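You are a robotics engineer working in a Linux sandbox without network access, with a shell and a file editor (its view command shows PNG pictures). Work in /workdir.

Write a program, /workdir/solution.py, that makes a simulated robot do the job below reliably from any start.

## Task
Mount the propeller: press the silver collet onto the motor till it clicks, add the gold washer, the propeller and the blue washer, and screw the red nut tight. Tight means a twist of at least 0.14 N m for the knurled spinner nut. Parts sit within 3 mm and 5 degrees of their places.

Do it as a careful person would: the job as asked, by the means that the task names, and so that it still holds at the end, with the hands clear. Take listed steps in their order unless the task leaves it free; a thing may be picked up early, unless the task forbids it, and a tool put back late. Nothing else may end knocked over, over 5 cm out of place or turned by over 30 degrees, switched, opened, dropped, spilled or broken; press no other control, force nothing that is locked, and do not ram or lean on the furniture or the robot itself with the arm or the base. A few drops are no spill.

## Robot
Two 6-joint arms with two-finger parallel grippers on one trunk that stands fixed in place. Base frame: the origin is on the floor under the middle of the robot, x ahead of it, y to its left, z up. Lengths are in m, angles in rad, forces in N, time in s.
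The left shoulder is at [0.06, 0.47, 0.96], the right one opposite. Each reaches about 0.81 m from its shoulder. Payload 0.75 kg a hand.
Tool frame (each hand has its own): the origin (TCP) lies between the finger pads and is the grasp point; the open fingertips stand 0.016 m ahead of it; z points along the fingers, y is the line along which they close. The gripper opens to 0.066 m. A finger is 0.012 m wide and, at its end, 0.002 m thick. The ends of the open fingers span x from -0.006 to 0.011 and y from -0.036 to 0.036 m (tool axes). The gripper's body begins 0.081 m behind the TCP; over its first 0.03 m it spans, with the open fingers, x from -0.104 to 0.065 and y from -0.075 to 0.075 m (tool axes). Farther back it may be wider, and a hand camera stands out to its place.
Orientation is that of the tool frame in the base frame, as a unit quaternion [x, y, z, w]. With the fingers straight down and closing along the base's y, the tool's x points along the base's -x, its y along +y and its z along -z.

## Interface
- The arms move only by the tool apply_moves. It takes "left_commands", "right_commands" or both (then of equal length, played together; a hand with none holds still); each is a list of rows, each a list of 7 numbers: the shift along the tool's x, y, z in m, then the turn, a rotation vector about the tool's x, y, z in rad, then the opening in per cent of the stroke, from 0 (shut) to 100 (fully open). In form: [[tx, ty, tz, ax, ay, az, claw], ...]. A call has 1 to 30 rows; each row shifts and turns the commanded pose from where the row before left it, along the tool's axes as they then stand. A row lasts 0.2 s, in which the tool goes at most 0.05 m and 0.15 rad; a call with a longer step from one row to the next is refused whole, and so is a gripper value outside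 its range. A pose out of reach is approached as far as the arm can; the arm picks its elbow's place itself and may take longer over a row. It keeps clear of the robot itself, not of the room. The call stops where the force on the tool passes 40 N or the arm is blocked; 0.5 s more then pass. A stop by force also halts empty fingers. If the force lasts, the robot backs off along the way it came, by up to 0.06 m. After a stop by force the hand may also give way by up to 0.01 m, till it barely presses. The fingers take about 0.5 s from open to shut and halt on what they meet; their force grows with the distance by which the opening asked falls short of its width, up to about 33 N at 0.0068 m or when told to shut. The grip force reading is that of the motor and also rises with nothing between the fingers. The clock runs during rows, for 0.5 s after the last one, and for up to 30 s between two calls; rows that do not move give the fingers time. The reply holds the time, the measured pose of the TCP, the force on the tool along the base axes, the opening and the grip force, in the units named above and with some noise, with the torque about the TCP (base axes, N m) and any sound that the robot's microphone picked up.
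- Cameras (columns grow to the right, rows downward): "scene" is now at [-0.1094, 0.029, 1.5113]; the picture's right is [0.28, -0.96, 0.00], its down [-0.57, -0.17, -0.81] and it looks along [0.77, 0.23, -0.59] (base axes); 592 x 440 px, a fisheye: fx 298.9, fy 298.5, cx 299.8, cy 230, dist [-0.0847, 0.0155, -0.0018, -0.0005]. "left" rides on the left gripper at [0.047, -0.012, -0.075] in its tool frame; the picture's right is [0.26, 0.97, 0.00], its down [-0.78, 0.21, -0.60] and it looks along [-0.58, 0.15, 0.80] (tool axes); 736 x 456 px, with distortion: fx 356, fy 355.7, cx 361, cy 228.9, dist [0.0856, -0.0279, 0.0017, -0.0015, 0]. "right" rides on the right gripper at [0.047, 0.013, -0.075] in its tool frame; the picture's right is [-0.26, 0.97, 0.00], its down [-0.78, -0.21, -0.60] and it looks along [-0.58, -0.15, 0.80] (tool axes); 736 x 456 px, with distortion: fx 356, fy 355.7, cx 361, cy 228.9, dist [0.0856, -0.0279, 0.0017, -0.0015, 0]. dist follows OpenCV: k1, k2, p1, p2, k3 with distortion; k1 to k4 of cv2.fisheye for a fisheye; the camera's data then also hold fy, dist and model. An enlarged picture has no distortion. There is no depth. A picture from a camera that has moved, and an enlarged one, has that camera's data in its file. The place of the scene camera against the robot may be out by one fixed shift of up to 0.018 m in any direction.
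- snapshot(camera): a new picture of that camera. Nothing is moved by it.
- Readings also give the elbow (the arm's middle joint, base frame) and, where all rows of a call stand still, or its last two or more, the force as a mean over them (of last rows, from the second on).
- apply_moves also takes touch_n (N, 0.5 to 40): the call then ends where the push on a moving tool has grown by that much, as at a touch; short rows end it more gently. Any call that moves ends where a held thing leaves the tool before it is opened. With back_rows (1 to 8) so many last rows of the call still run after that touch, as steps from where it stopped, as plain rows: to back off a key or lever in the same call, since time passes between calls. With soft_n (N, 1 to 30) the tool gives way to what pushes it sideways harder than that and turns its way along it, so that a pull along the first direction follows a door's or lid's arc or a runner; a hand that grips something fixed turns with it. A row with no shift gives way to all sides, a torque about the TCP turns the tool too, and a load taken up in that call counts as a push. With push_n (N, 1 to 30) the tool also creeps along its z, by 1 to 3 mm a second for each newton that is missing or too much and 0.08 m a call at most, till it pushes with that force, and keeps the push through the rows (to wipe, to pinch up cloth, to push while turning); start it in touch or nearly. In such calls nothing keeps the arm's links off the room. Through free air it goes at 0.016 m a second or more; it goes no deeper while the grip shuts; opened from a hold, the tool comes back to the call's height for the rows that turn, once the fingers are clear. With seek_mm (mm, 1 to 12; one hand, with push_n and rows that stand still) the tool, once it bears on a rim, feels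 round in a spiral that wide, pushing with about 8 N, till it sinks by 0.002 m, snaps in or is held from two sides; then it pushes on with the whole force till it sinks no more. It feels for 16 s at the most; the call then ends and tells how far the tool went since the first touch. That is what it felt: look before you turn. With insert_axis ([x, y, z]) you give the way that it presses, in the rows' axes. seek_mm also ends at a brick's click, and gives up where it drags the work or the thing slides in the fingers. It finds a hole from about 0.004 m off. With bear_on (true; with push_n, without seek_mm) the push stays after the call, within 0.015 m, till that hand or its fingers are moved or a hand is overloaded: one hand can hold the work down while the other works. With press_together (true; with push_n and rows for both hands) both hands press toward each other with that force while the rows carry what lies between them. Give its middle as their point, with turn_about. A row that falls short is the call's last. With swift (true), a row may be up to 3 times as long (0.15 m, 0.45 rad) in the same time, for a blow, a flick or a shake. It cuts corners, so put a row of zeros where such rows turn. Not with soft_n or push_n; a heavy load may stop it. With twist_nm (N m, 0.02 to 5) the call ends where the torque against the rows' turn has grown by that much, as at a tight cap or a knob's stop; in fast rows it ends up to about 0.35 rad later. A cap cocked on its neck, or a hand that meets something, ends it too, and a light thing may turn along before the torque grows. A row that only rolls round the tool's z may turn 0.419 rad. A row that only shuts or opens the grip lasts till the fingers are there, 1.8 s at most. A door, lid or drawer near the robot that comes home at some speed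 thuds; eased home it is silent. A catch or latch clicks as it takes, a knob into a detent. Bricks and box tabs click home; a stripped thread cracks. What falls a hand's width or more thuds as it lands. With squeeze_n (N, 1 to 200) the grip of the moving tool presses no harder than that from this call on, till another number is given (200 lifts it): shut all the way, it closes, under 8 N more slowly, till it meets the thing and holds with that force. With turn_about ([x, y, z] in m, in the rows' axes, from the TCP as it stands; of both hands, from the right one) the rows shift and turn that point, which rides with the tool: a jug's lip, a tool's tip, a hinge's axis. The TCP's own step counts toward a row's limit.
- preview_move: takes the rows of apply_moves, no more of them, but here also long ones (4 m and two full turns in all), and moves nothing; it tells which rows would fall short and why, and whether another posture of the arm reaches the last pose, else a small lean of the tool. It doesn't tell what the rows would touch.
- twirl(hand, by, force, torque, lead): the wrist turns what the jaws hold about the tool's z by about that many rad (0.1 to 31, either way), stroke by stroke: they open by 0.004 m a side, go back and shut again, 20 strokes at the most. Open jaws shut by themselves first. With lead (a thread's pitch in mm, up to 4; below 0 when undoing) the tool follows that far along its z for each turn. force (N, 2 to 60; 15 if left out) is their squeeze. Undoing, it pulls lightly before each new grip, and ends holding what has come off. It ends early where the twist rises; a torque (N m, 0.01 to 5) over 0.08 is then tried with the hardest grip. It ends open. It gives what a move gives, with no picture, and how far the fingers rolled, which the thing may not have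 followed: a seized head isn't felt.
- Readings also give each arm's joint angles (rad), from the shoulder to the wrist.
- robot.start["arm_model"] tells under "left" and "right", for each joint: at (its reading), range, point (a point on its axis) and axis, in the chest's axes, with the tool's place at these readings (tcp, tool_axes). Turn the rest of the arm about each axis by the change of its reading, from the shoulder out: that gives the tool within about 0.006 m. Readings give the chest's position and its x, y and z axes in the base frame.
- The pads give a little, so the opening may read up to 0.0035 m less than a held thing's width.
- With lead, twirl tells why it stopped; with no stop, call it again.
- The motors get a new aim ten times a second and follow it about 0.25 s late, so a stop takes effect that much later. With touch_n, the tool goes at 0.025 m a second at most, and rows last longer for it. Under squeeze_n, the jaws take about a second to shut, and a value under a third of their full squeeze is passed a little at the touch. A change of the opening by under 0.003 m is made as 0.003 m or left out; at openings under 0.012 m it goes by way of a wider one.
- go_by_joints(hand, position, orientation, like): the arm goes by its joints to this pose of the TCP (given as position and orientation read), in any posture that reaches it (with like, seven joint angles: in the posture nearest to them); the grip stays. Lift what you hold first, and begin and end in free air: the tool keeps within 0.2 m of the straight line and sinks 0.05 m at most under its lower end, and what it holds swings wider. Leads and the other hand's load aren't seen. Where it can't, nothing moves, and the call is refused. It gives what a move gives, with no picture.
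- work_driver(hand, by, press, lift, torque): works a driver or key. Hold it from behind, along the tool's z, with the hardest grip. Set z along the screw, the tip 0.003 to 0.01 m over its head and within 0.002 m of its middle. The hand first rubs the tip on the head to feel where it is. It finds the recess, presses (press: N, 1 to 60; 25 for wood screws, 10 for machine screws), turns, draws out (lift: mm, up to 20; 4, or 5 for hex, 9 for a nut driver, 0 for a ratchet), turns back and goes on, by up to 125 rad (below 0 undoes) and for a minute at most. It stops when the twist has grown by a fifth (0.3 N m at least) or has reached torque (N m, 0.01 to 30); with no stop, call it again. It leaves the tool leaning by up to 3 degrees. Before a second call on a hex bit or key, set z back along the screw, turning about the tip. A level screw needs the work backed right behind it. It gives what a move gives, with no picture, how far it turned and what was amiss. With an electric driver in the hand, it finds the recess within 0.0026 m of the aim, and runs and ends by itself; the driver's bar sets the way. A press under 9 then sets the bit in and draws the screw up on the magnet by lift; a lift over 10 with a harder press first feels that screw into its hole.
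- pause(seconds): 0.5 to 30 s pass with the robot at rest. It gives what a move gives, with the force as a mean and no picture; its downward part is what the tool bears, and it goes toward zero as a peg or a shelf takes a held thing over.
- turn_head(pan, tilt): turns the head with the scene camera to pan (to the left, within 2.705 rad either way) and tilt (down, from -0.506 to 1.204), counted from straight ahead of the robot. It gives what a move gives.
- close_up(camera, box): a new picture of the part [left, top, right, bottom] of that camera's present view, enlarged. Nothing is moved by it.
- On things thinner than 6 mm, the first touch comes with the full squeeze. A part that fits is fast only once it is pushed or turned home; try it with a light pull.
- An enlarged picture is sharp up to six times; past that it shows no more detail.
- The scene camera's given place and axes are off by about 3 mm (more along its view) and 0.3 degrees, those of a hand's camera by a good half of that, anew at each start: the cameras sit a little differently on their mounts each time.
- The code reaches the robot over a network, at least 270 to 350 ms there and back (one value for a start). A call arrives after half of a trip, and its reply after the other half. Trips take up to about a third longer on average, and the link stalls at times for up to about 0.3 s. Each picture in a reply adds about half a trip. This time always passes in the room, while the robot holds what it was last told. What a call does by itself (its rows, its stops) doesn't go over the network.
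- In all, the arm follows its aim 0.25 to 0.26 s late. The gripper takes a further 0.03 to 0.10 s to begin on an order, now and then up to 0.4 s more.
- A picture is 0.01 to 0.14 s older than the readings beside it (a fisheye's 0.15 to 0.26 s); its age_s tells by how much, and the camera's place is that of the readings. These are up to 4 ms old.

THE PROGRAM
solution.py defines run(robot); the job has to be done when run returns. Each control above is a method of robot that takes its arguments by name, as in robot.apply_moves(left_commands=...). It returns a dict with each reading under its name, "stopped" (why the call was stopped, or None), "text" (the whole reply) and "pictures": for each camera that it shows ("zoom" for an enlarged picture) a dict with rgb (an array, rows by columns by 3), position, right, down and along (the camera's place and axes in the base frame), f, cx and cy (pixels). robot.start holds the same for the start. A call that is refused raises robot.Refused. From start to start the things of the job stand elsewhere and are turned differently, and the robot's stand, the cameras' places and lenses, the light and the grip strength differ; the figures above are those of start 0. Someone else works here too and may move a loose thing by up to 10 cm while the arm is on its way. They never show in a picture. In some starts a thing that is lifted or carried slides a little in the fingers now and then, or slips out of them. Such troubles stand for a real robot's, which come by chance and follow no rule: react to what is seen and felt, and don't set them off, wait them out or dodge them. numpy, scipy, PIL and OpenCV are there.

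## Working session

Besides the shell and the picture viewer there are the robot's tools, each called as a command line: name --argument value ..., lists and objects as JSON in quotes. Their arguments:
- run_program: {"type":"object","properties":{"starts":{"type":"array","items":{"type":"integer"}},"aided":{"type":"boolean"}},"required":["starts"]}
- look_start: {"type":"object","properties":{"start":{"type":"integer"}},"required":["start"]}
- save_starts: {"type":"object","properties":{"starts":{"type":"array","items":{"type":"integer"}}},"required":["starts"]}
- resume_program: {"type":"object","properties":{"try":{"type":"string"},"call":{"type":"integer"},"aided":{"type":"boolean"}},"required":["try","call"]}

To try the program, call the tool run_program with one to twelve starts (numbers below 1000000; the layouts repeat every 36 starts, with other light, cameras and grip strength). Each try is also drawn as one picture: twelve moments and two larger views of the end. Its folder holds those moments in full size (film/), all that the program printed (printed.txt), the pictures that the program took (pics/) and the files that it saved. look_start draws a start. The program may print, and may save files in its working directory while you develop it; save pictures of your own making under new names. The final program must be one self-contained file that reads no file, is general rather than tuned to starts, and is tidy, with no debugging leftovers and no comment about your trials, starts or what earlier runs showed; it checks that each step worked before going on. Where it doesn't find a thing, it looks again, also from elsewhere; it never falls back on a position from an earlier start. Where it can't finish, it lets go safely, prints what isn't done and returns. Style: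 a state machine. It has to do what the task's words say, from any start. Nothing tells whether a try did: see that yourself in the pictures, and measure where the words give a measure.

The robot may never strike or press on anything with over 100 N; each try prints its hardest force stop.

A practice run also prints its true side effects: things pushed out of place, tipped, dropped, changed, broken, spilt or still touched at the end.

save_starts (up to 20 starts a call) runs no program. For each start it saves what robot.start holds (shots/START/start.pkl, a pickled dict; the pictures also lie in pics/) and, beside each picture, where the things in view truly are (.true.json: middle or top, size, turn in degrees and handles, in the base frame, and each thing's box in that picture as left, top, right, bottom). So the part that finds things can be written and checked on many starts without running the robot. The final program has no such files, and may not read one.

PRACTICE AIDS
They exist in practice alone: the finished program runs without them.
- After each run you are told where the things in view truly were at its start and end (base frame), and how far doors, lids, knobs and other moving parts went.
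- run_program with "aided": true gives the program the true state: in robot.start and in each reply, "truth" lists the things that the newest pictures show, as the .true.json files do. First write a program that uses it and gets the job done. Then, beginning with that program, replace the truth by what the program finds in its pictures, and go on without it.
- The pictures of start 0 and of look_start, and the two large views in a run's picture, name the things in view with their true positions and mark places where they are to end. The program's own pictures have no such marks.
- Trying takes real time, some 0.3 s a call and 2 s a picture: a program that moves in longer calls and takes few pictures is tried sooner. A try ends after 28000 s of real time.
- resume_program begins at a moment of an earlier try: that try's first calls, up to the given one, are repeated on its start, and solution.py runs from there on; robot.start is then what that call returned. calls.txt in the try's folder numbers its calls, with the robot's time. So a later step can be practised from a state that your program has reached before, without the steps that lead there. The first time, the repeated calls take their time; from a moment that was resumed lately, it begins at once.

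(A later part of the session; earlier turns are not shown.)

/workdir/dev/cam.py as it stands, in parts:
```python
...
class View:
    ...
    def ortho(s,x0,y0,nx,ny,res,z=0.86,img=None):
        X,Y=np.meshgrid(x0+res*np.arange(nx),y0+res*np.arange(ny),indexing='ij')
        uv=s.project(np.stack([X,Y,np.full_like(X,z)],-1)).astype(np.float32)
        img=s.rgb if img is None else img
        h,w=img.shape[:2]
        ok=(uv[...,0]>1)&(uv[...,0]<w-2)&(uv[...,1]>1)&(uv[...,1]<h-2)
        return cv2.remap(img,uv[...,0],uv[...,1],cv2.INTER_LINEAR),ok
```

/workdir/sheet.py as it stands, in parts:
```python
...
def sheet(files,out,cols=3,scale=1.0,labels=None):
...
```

```bash
cd /workdir; ls; ls dev runs | head -80; cat solution.py; cat dev/base.py
```

```text
dev
pics
runs
sheet.py
shots
solution.py
start0
tab.py
v
dev:
__pycache__
base.py
cam.py
geo.pkl
geo2.pkl
reg.py
t1.py
t2.py
t3.py
t4.py
t5.py
t6.py
t7.py
t8.py

runs:
002_start1
004_start0
005_start0
005_start1
006_start0
006_start108
006_start36
006_start72
007_start0
007_start1
007_start10
007_start11
007_start2
007_start3
007_start4
007_start5
007_start6
007_start7
007_start8
007_start9
import sys,os; sys.path.insert(0,'/workdir/dev')
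from base import *
from cam import View
import io,contextlib
def lean_pose(h,p,lean,roll=0):
    sg=1 if h=='left' else -1
    az=np.arctan2(p[1]-sg*0.47,p[0]-0.06)
    return Rz(az)@rv([0,np.pi-lean,0])@Rz(roll)
def main(robot):
    b=Bot(robot)
    rl=rows_to(*b.cmd['left'],np.array([0.25,0.58,1.12]),DOWN,100); rr=rows_to(*b.cmd['right'],np.array([0.25,-0.58,1.12]),DOWN,100)
    n=max(len(rl),len(rr)); z=[[0,0,0,0,0,0,100]]
    b.r=robot.apply_moves(left_commands=rl+z*(n-len(rl)),right_commands=rr+z*(n-len(rr)))
    b.cmd={'left':(np.array([0.25,0.58,1.12]),DOWN),'right':(np.array([0.25,-0.58,1.12]),DOWN)}
    robot.turn_head(pan=0.1,tilt=0.85); b.r=robot.pause(seconds=0.5)
    v=View(b.snap('scene'))
    uv=v.project(np.array([[x,y,0.86] for x in(0.22,0.45,0.72) for y in(-0.45,0.05,0.58)])); lo,hi=uv.min(0),uv.max(0); print(lo,hi)
    for x in np.linspace(lo[0],hi[0]-98,4):
        for y in np.linspace(lo[1],hi[1]-98,2): b.snap('scene',box=[x,y,x+98,y+98])
    for h,sg in(('left',1),('right',-1)):
        for p,lean,roll in(([0.36,sg*0.28,1.06],0.0,-sg*0.5),([0.36,sg*0.08,1.06],0.3,sg*0.6),([0.46,sg*0.2,1.04],0.5,-sg*1.3)):
            b.go(h,p,lean_pose(h,p,lean,roll),still=2); b.snap(h,'cal')
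        b.go(h,[0.25,sg*0.58,1.12],DOWN)
    for e in b.log: e['pic']=dict(e['pic']); e['pic']['rgb']=cv2.imencode('.png',e['pic']['rgb'])[1]
    b.save()
def run(robot):
    with contextlib.redirect_stdout(open('out.txt','w')): main(robot)
import numpy as np, pickle, cv2
from scipy.spatial.transform import Rotation as Rot
DOWN=np.array([[-1,0,0],[0,1,0],[0,0,-1.]])
def rv(v): return Rot.from_rotvec(v).as_matrix()
def lg(R): return Rot.from_matrix(R).as_rotvec()
def Rz(a): return rv([0,0,a])
def pose(r,h): return np.array(r[h+'_position']), Rot.from_quat(r[h+'_orientation']).as_matrix()
class Kin:
    def __init__(s,start,h):
        m=start['arm_model'][h]; k=[0,1,3,4,5,6]
        s.at=np.array(m['at'])[k]; s.rng=np.array(m['range'])[k]; s.pt=np.array(m['point'])[k]+start['chest position']
        s.ax=np.array(m['axis'])[k]; s.ax/=np.linalg.norm(s.ax,axis=1)[:,None]
        s.p0=np.array(m['tcp'])+start['chest position']; s.R0=Rot.from_matrix(np.array(m['tool_axes']).T).as_matrix()
    def fk(s,q,full=False):
        R=np.eye(3);t=np.zeros(3);P=[];A=[]
        for i in range(6):
            P.append(R@s.pt[i]+t);A.append(R@s.ax[i])
            Ri=rv(s.ax[i]*(q[i]-s.at[i])); t=t+R@(s.pt[i]-Ri@s.pt[i]); R=R@Ri
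        p=R@s.p0+t
        if full: return p,R@s.R0,np.array(P),np.array(A)
        return p,R@s.R0
    def jac(s,q):
        p,R,P,A=s.fk(q,True); return np.vstack([np.cross(A,p-P).T,A.T])
    def ik(s,p,R,q):
        q=np.array(q,float)
        for _ in range(40):
            pp,RR=s.fk(q); e=np.r_[p-pp,lg(R@RR.T)]
            if np.abs(e).max()<1e-5: return q
            J=s.jac(q); d=np.linalg.solve(J.T@J+1e-5*np.eye(6),J.T@e); q+=d*min(1,0.4/np.abs(d).max())
        return None
    def margin(s,q): return min((q-s.rng[:,0]).min(),(s.rng[:,1]-q).min())
def joints(r,h): return np.array(r[h+'_joint angles'])[[0,1,3,4,5,6]]
def rows_to(p0,R0,p1,R1,claw,step=0.04,astep=0.13):
    v=lg(R0.T@R1)
    n=int(max(1,np.ceil(np.linalg.norm(p1-p0)/step),np.ceil(np.linalg.norm(v)/astep)))
    rows=[];R=R0
    for i in range(n):
        rows.append([*(R.T@((p1-p0)/n)),*(v/n),claw]); R=R@rv(v/n)
    return [[float(x) for x in r] for r in rows]
class Bot:
    def __init__(s,robot):
        s.robot=robot; s.r=robot.start; s.kin={h:Kin(s.r,h) for h in('left','right')} if 'arm_model' in s.r else None
        s.cmd={h:pose(s.r,h) for h in('left','right')}; s.log=[]; s.claw={'left':100,'right':100}
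    def path_ok(s,h,p,R):
        p0,R0=s.cmd[h]; q=joints(s.r,h); v=lg(R0.T@R)
        for t in np.linspace(0,1,12)[1:]:
            q=s.kin[h].ik(p0+t*(p-p0),R0@rv(v*t),q)
            if q is None or s.kin[h].margin(q)<0.05: return False
        return True
    def go(s,h,p,R,claw=None,step=0.04,still=0,**kw):
        p=np.array(p,float)
        if claw is not None: s.claw[h]=claw
        rows=rows_to(*s.cmd[h],p,R,s.claw[h],step)+[[0,0,0,0,0,0,s.claw[h]]]*still
        for i in range(0,len(rows),30): r=s.robot.apply_moves(**{h+'_commands':rows[i:i+30]},**kw)
        s.cmd[h]=(p,R); s.r=r
        pm,Rm=pose(r,h)
        print(h,'cmd',p.round(4),'err',((pm-p)*1e3).round(1),np.degrees(lg(Rm@R.T)).round(1),r['clock'],r[h+'_ft_force'],r[h+'_gripper_width'],r['stopped'] or '')
        return r
    def snap(s,c,tag=None,box=None):
        r=s.robot.snapshot(camera=c) if box is None else s.robot.close_up(camera=c,box=[int(b) for b in box])
        pic=list(r['pictures'].values())[0]
        s.log.append(dict(cam=c,tag=tag,pic=pic,r={k:v for k,v in s.r.items() if k!='pictures'},truth=r.get('truth'),cmd=s.cmd.get(c),box=box))
        return pic
    def save(s): pickle.dump(dict(start=s.robot.start,log=s.log),open('log.pkl','wb'))
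```

```bash
cd /workdir; cat dev/cam.py; cat dev/reg.py; cat sheet.py; cat tab.py
```

```text
import numpy as np, cv2
from base import rv,lg
class View:
    def __init__(s,pic):
        s.rgb=pic['rgb']; s.p=np.array(pic['position'],float)
        R=np.array([pic['right'],pic['down'],pic['along']],float).T
        u,_,vt=np.linalg.svd(R); s.R=u@vt
        s.f=np.array([pic['f'],pic.get('fy',pic['f'])]); s.c=np.array([pic['cx'],pic['cy']]); s.model=pic.get('model'); s.k=np.array(pic.get('dist',[0]*5),float)
    def distort(s,x,y):
        if s.model=='radial':
            k1,k2,p1,p2,k3=s.k; r2=np.minimum(x*x+y*y,2.5); g=1+r2*(k1+r2*(k2+r2*k3))
            return x*g+2*p1*x*y+p2*(r2+2*x*x), y*g+p1*(r2+2*y*y)+2*p2*x*y
        if s.model=='fisheye':
            r=np.hypot(x,y)+1e-12; t=np.arctan(r); t2=t*t; g=t*(1+t2*(s.k[0]+t2*(s.k[1]+t2*(s.k[2]+t2*s.k[3]))))/r
            return x*g,y*g
        return x,y
    def project(s,P):
        Q=(np.asarray(P)-s.p)@s.R; z=np.maximum(Q[...,2],1e-4)
        x,y=s.distort(Q[...,0]/z,Q[...,1]/z)
        return np.stack([x,y],-1)*s.f+s.c
    def rays(s,uv):
        t=(np.asarray(uv,float)-s.c)/s.f; x,y=t[...,0].copy(),t[...,1].copy()
        if s.model:
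            for _ in range(30):
                a,b=s.distort(x,y); x=x+t[...,0]-a; y=y+t[...,1]-b
        d=np.stack([x,y,np.ones_like(x)],-1)@s.R.T
        return d/np.linalg.norm(d,axis=-1,keepdims=True)
    def on_plane(s,uv,z):
        d=s.rays(uv); return s.p+d*((z-s.p[2])/d[...,2])[...,None]
    def ortho(s,x0,y0,nx,ny,res,z=0.86,img=None):
        X,Y=np.meshgrid(x0+res*np.arange(nx),y0+res*np.arange(ny),indexing='ij')
        uv=s.project(np.stack([X,Y,np.full_like(X,z)],-1)).astype(np.float32)
        img=s.rgb if img is None else img
        h,w=img.shape[:2]
        ok=(uv[...,0]>1)&(uv[...,0]<w-2)&(uv[...,1]>1)&(uv[...,1]<h-2)
        return cv2.remap(img,uv[...,0],uv[...,1],cv2.INTER_LINEAR),ok
import numpy as np, cv2
from base import rv,lg
from cam import View
from scipy.optimize import least_squares
ZT=0.86
def wood(rgb,ok):
    f=cv2.GaussianBlur(rgb.astype(np.float32),(0,0),1)+1
    a=np.log(f[...,0]/f[...,1]); b=np.log(f[...,1]/f[...,2])
    c=ok&(a>0.1)&(a<0.6)&(b>0.15)&(b<0.8)&(f[...,1]>35)
    if c.sum()<100: return c&False
    ma,mb=np.median(a[c]),np.median(b[c])
    m=c&(abs(a-ma)<0.08)&(abs(b-mb)<0.13)
    return cv2.erode(m.astype(np.uint8),np.ones((7,7)))>0
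def band(rgb,m,s1=0.9,s2=4):
    g=np.log(rgb.astype(np.float32).sum(2)+3); w=m.astype(np.float32)
    B=lambda x,s:cv2.GaussianBlur(x*w,(0,0),s)/(cv2.GaussianBlur(w,(0,0),s)+1e-4)
    d=B(g,s1)-B(g,s2)
    return np.clip(d/(np.sqrt(B(d*d,5))+0.003),-2,2)*w
class Map:
    def __init__(s,views,G):
        s.G=G; T=np.zeros((G[2],G[3]),np.float32); W=T.copy(); M=np.zeros((G[2],G[3],3),np.float32); N=T.copy()
        for v in views:
            o,ok=v.ortho(*G); m=wood(o,ok); T+=band(o,m); W+=m; M+=o*ok[...,None]; N+=ok
        s.T=T/np.maximum(W,1); s.m=W>0; s.rgb=(M/np.maximum(N,1)[...,None]).astype(np.uint8)
    def match(s,v,half,search,stride):
        o,ok=v.ortho(*s.G); m=wood(o,ok); t=band(o,m)
        x0,y0,nx,ny,res=s.G; out=[]
        T=np.pad(s.T,search+half); mm=cv2.blur(m.astype(np.float32),(2*half+1,)*2)
        for i in range(half,nx-half,stride):
            for j in range(half,ny-half,stride):
                if mm[i,j]<0.7: continue
                P=np.array([x0+i*res,y0+j*res,ZT])
                if np.linalg.norm(P-v.p)>0.5: continue
                pt=t[i-half:i+half+1,j-half:j+half+1]
                c=cv2.matchTemplate(T[i:i+2*(half+search)+1,j:j+2*(half+search)+1],pt,cv2.TM_CCORR)/pt.size
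                a,b=np.unravel_index(c.argmax(),c.shape)
                if not(0<a<2*search and 0<b<2*search): continue
                sub=lambda l,m_,r:0.5*(l-r)/(l-2*m_+r-1e-9)
                d=np.array([a+sub(*c[a-1:a+2,b])-search,b+sub(*c[a,b-1:b+2])-search,0])*res
                out.append((*P,*(P+d),c[a,b]))
        return np.array(out).reshape(-1,7)
    def fit(s,v,M,w,tol,prior):
        D=(M[:,:3]-v.p)@v.R; Q=M[:,3:5]; p0,R0=v.p.copy(),v.R.copy()
        def err(x):
            d=D@(rv(x[3:])@R0).T; p=p0+x[:3]
            return (p+d*((ZT-p[2])/d[:,2])[:,None])[:,:2]-Q
        f=lambda x:np.r_[(err(x)*w[:,None]).ravel()/tol,x[:3]/prior[0],x[3:]/prior[1]]
        r=least_squares(f,np.zeros(6),loss='cauchy',x_scale=[.001]*3+[.005]*3)
        v.p=p0+r.x[:3]; v.R=rv(r.x[3:])@R0
        return np.linalg.norm(err(r.x),axis=1),np.sqrt(np.diag(np.linalg.inv(r.jac.T@r.jac)))
    def locate(s,v,dbg=False):
        M=s.match(v,16,45,20)
        if len(M)<5: return 0,None,None
        d=M[:,3:5]-M[:,:2]; dist=np.linalg.norm(M[:,None,:2]-M[None,:,:2],axis=2)
        ok=np.linalg.norm(d[:,None]-d[None],axis=2)<0.0015+0.08*dist
        near=ok&(dist<0.08); k=near.sum(1).argmax(); w=(ok[k]&(near.sum(1)>=3)).astype(float)
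        if dbg: print(len(M),w.sum(),np.percentile(M[:,6],[10,50,90]).round(2))
        s.fit(v,M,w,0.001,(0.02,0.08))
        for half,search,stride,tol in((12,6,12,0.0005),(10,3,10,0.0003)):
            M=s.match(v,half,search,stride); M=M[M[:,6]>0.12]
            if len(M)<5: return 0,None,None
            e,sd=s.fit(v,M,np.ones(len(M)),tol,(0.02,0.08))
        return (e<0.0006).sum(),np.median(e),sd
import sys,cv2,numpy as np
def sheet(files,out,cols=3,scale=1.0,labels=None):
    ims=[cv2.imread(f) if isinstance(f,str) else f for f in files]
    h=max(i.shape[0] for i in ims); w=max(i.shape[1] for i in ims)
    h=int(h*scale);w=int(w*scale)
    rows=(len(ims)+cols-1)//cols
    S=np.zeros((rows*h,cols*w,3),np.uint8)
    for k,i in enumerate(ims):
        i=cv2.resize(i,None,fx=scale,fy=scale,interpolation=cv2.INTER_AREA if scale<1 else cv2.INTER_CUBIC)[:h,:w].copy()
        lab=labels[k] if labels else (files[k][-40:] if isinstance(files[k],str) else str(k))
        cv2.putText(i,lab,(3,13),0,0.45,(0,255,255),1)
        S[(k//cols)*h:(k//cols)*h+i.shape[0],(k%cols)*w:(k%cols)*w+i.shape[1]]=i
    cv2.imwrite(out,S)
if __name__=='__main__':
    sheet(sys.argv[4:],sys.argv[1],int(sys.argv[2]),float(sys.argv[3]))
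import json,pickle,glob
for s in range(36):
    th={}
    for c in ['scene','left','right']:
        for t in json.load(open(f'shots/{s}/pics/000_{c}.true.json'))['things']: th[t['name']]=t
    d=pickle.load(open(f'shots/{s}/start.pkl','rb'))
    print('---',s,d['left_position'],d['right_position'],d['head pan, tilt'],d['pictures']['scene']['position'])
    for n,t in sorted(th.items()): print('   ',n.ljust(20),*[v for k,v in t.items() if k not in('name','box','size') ], t.get('size') if s<3 else '')
```

```bash
cd /workdir; cat > dev/load.py <<'E'
import pickle,cv2,numpy as np
def load(path):
    d=pickle.load(open(path,'rb'))
    for e in d['log']:
        if e['pic']['rgb'].ndim<3: e['pic']['rgb']=cv2.imdecode(e['pic']['rgb'],cv2.IMREAD_UNCHANGED)
    return d
E
cat > dev/t9.py <<'E'
import sys; sys.path.insert(0,'/workdir/dev'); sys.path.insert(0,'/workdir')
from load import *; from cam import View; from sheet import sheet
ims=[]
for s in range(12):
    d=load(f'/workdir/runs/007_start{s}/log.pkl')
    V=[View(e['pic']) for e in d['log'][1:9]]
    G=(0.15,-0.5,600,1100,0.001)
    M=np.zeros((600,1100,3));N=np.zeros((600,1100))
    for v in V:
        o,ok=v.ortho(*G); M+=o*ok[...,None];N+=ok
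    im=(M/np.maximum(N,1)[...,None]).astype(np.uint8)[::-1,::-1,::-1]
    ims.append(np.ascontiguousarray(im))
sheet(ims[:6],'/workdir/v/a.png',2,0.8); sheet(ims[6:],'/workdir/v/b.png',2,0.8)
E
python3 dev/t9.py
```

```text
(no output)
```

View /workdir/v/a.png

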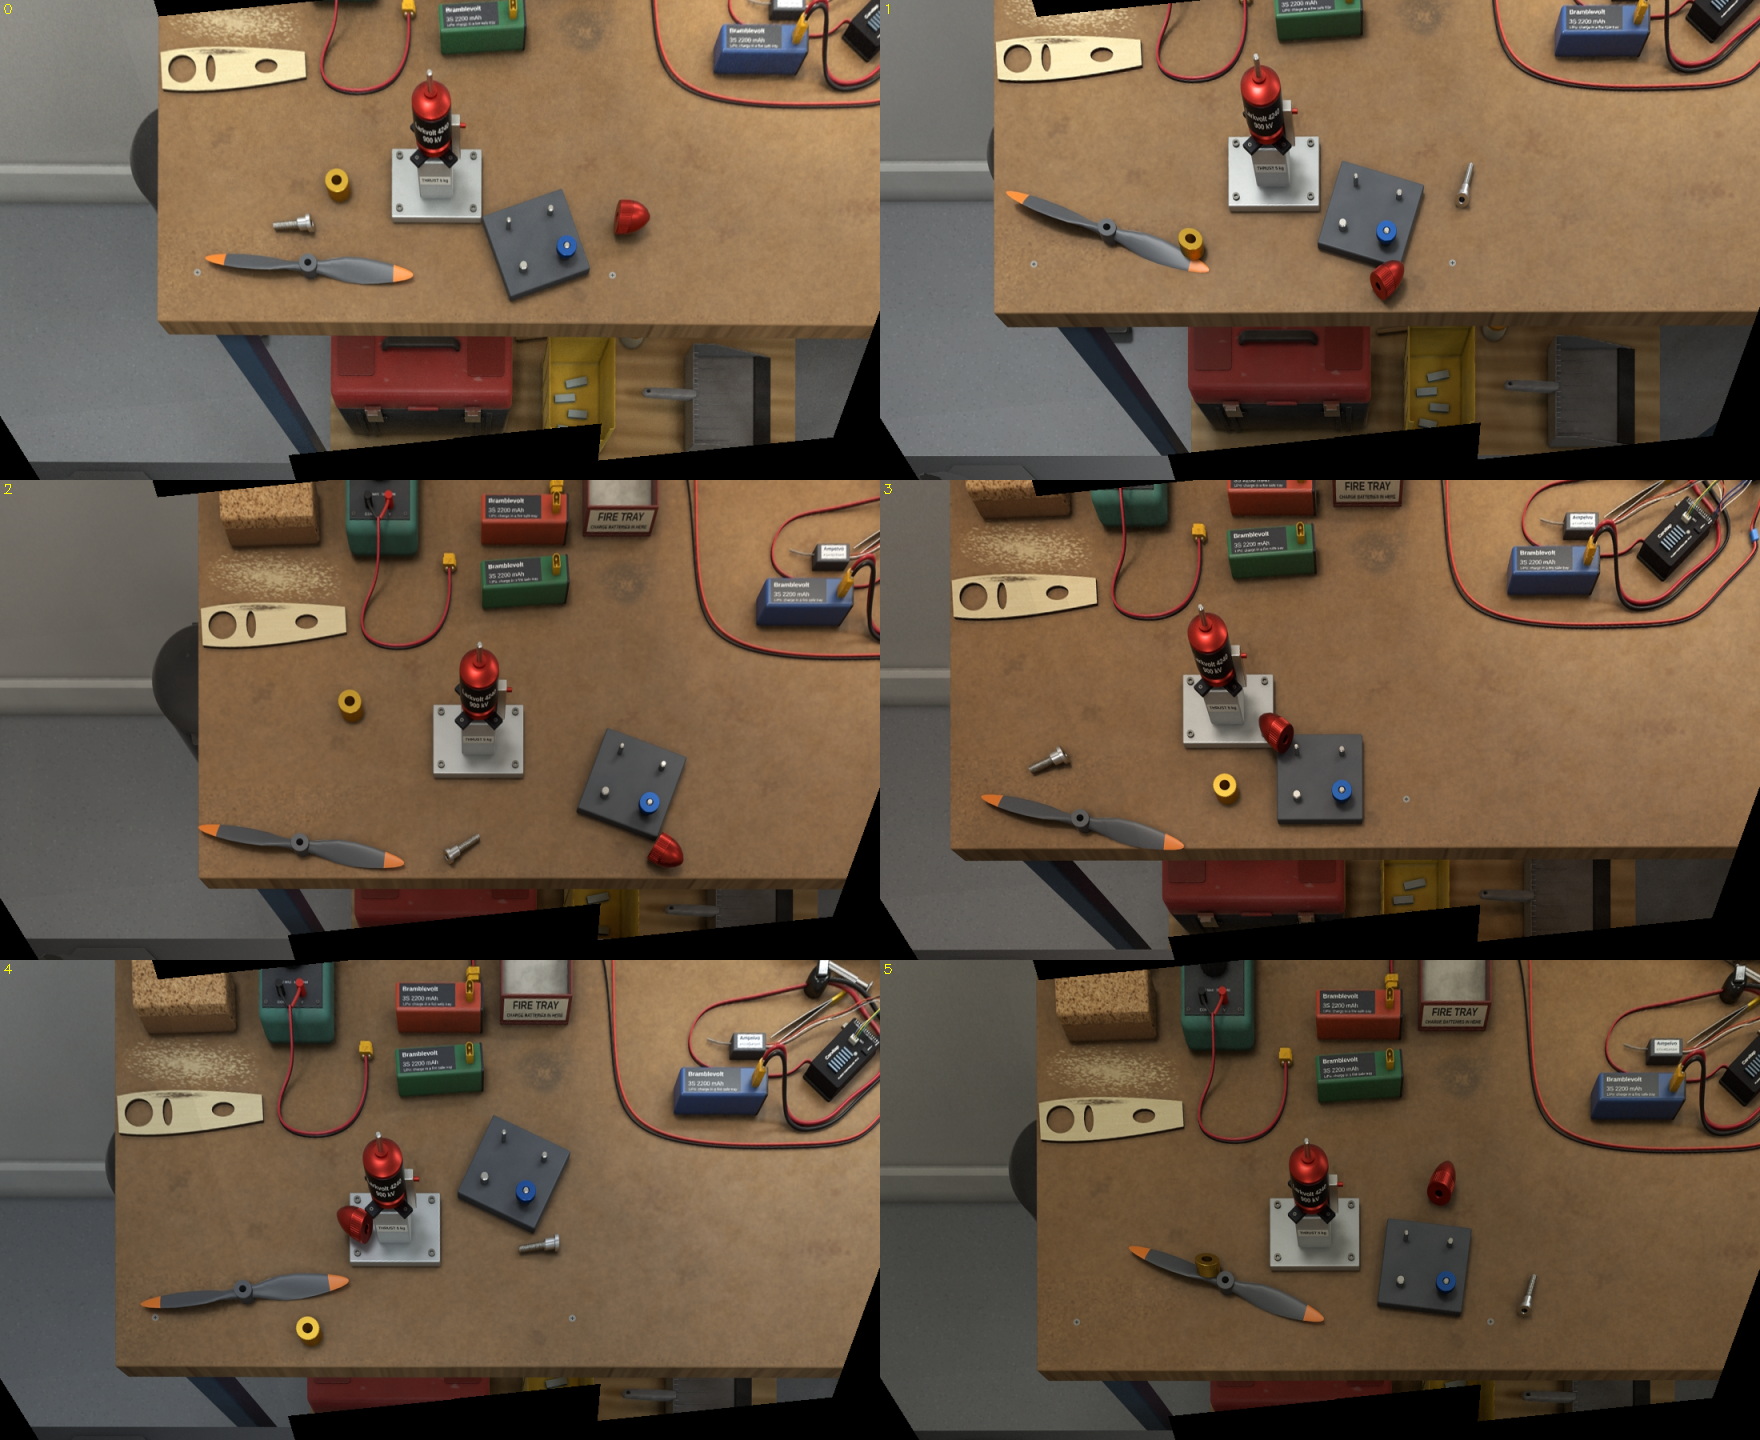

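View /workdir/v/b.png

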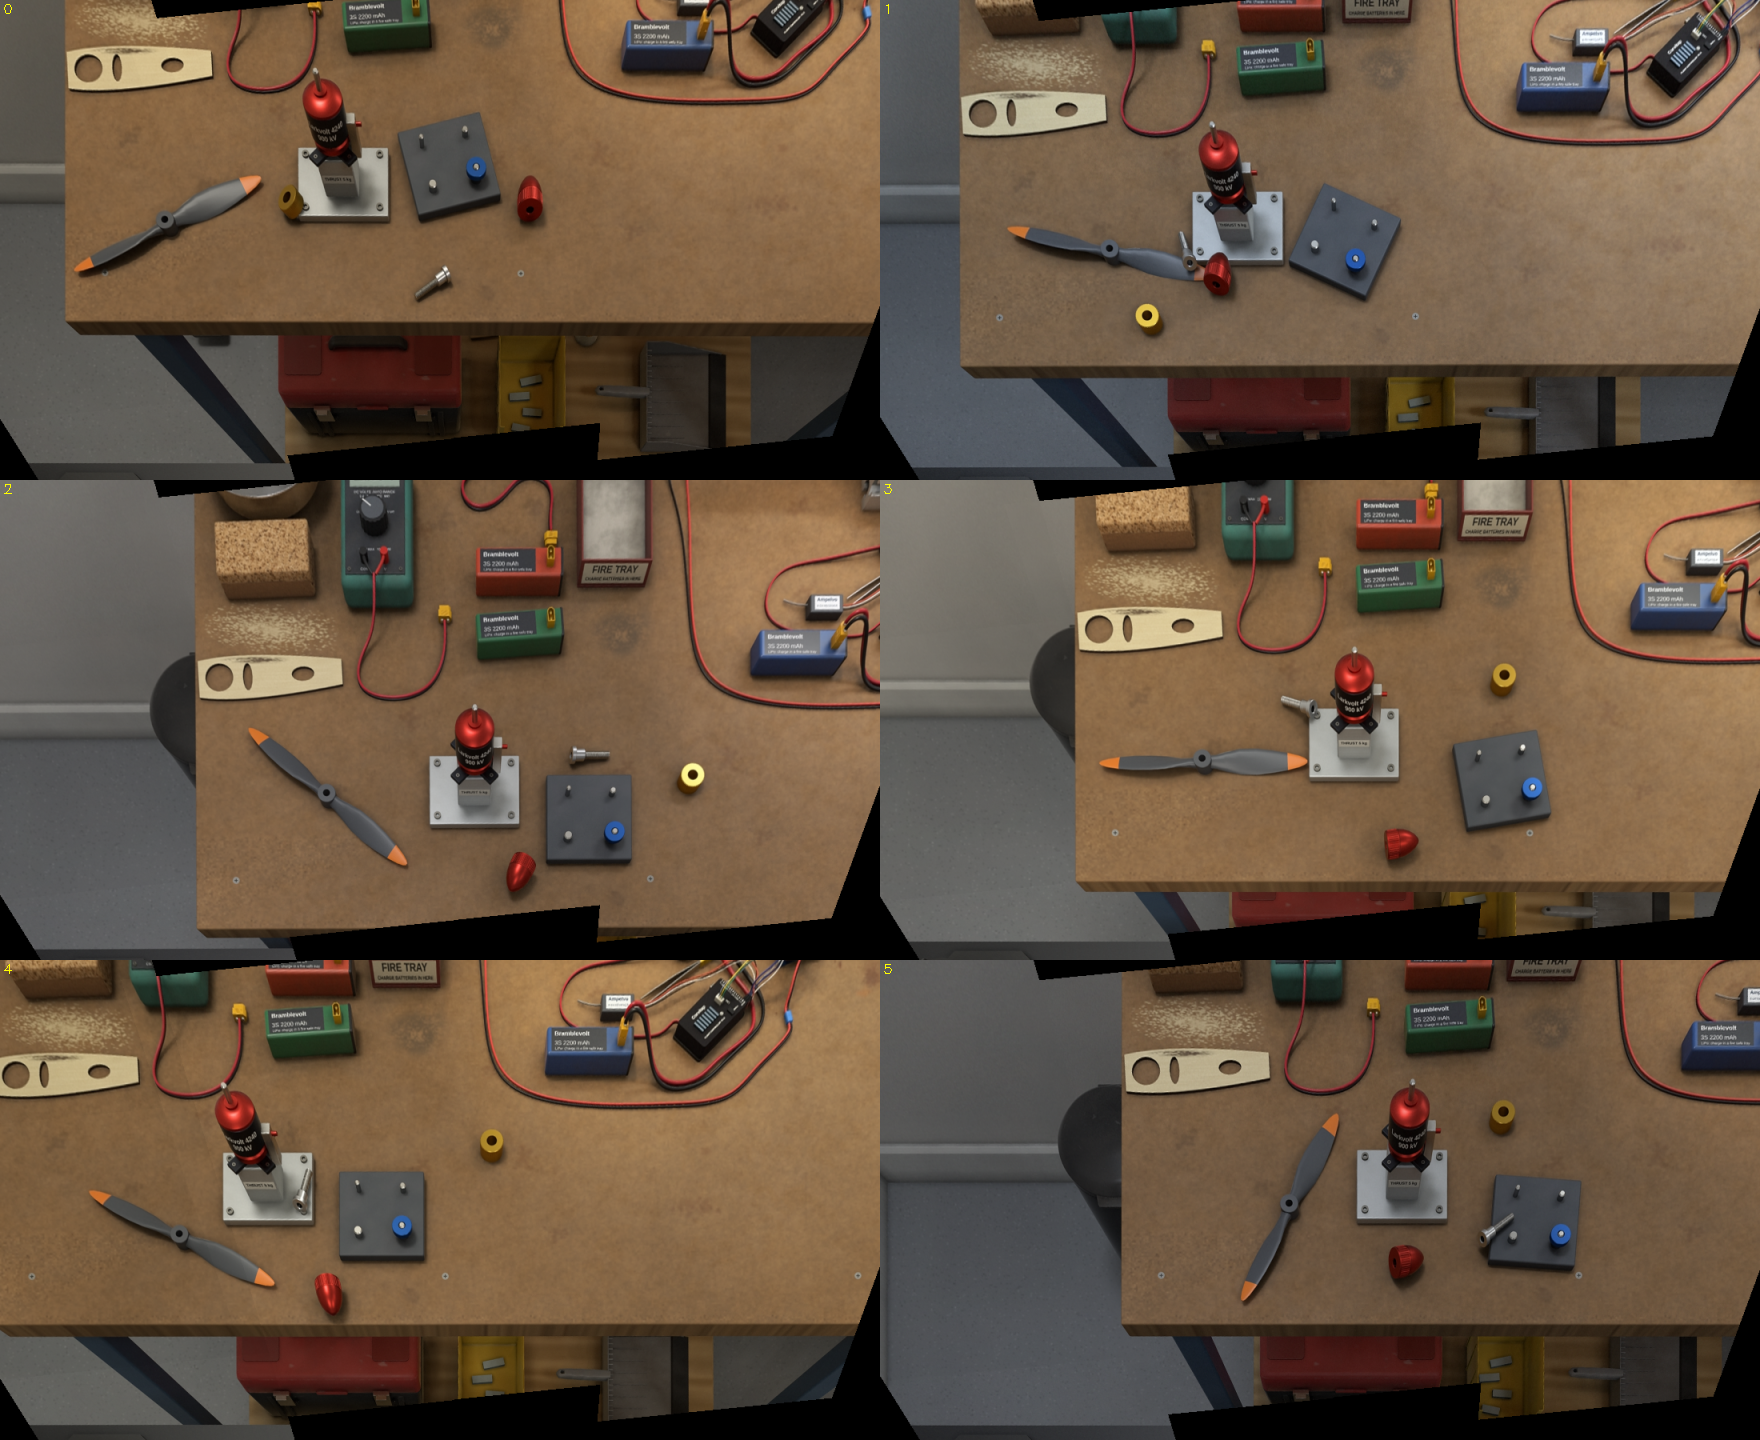

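```bash
cd /workdir; cat > dev/t10.py <<'E'
import sys; sys.path.insert(0,'/workdir/dev'); sys.path.insert(0,'/workdir')
import pickle,cv2,numpy as np
from cam import View; from sheet import sheet
SV,V=pickle.load(open('/workdir/dev/geo2.pkl','rb'))
sheet([np.ascontiguousarray(z.rgb[...,::-1]) for t,v,z in V],'/workdir/v/a.png',3,0.85,[t for t,v,z in V])
for t,v,z in V: print(t,z.p.round(4),z.R[:,2].round(2),z.f,z.c)
E
python3 dev/t10.py; cat shots/0/pics/000_scene.true.json | head -c 2500
```

```text
collet [0.3843 0.31   1.0021] [ 0.38 -0.58 -0.72] [1309.9 1309.9] [266.3 384.1]
gold [0.4237 0.2232 1.0126] [ 0.48 -0.38 -0.79] [1310.8 1310.8] [273.5 387.7]
prop [0.3281 0.2561 1.0057] [ 0.47 -0.36 -0.8 ] [1309.1 1309.1] [273.6 376.6]
motor [0.3628 0.1473 1.0599] [ 0.7  -0.51 -0.5 ] [875.1 875.1] [336.5 324. ]
motor [0.4097 0.2201 0.9937] [ 0.37 -0.93 -0.05] [877.8 877.8] [310.4 370.2]
nut [ 0.4041 -0.2119  1.0436] [ 0.32  0.28 -0.9 ] [1309.9 1309.9] [468.5 351.1]
blue [ 0.3167 -0.1642  1.0126] [ 0.58  0.44 -0.69] [875.1 875.1] [428.7 297.3]
blue [ 0.3427 -0.2279  0.9776] [ 0.43  0.84 -0.33] [875.9 875.9] [435.7 321.5]
motor [ 0.3781 -0.0766  1.065 ] [ 0.6   0.68 -0.42] [876.2 876.2] [416.9 336.1]
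motor [ 0.4019 -0.1252  0.9883] [ 0.47  0.88 -0.08] [874.8 874.8] [424.  290.1]
{"time_s": 0.0, "things": [{"name": "drive washer", "centre": [0.502, 0.175, 0.867], "size": [0.028, 0.028, 0.013], "yaw": 157.0, "tilt": 0, "foot_top_z": [0.86, 0.873], "box": [307, 273, 317, 283]}, {"name": "propeller", "centre": [0.403, 0.21, 0.866], "size": [0.254, 0.024, 0.012], "yaw": -94.0, "tilt": 0, "foot_top_z": [0.86, 0.872], "box": [250, 287, 335, 312]}, {"name": "prop washer", "centre": [0.416, -0.102, 0.881], "size": [0.024, 0.024, 0.005], "yaw": -70.0, "tilt": 0, "foot_top_z": [0.879, 0.884], "box": [396, 309, 406, 318]}, {"name": "collet", "centre": [0.455, 0.23, 0.866], "size": [0.017, 0.017, 0.048], "yaw": 167.0, "tilt": 96, "foot_top_z": [0.853, 0.879]}, {"name": "knurled spinner nut", "centre": [0.458, -0.183, 0.875], "size": [0.03, 0.03, 0.039], "yaw": -91.0, "tilt": 90, "foot_top_z": [0.86, 0.89], "box": [419, 300, 435, 314]}, {"name": "peg block", "centre": [0.432, -0.067, 0.872], "size": [0.104, 0.104, 0.025], "yaw": -70.0, "tilt": 0, "foot_top_z": [0.86, 0.885], "box": [366, 294, 412, 329]}]}
```

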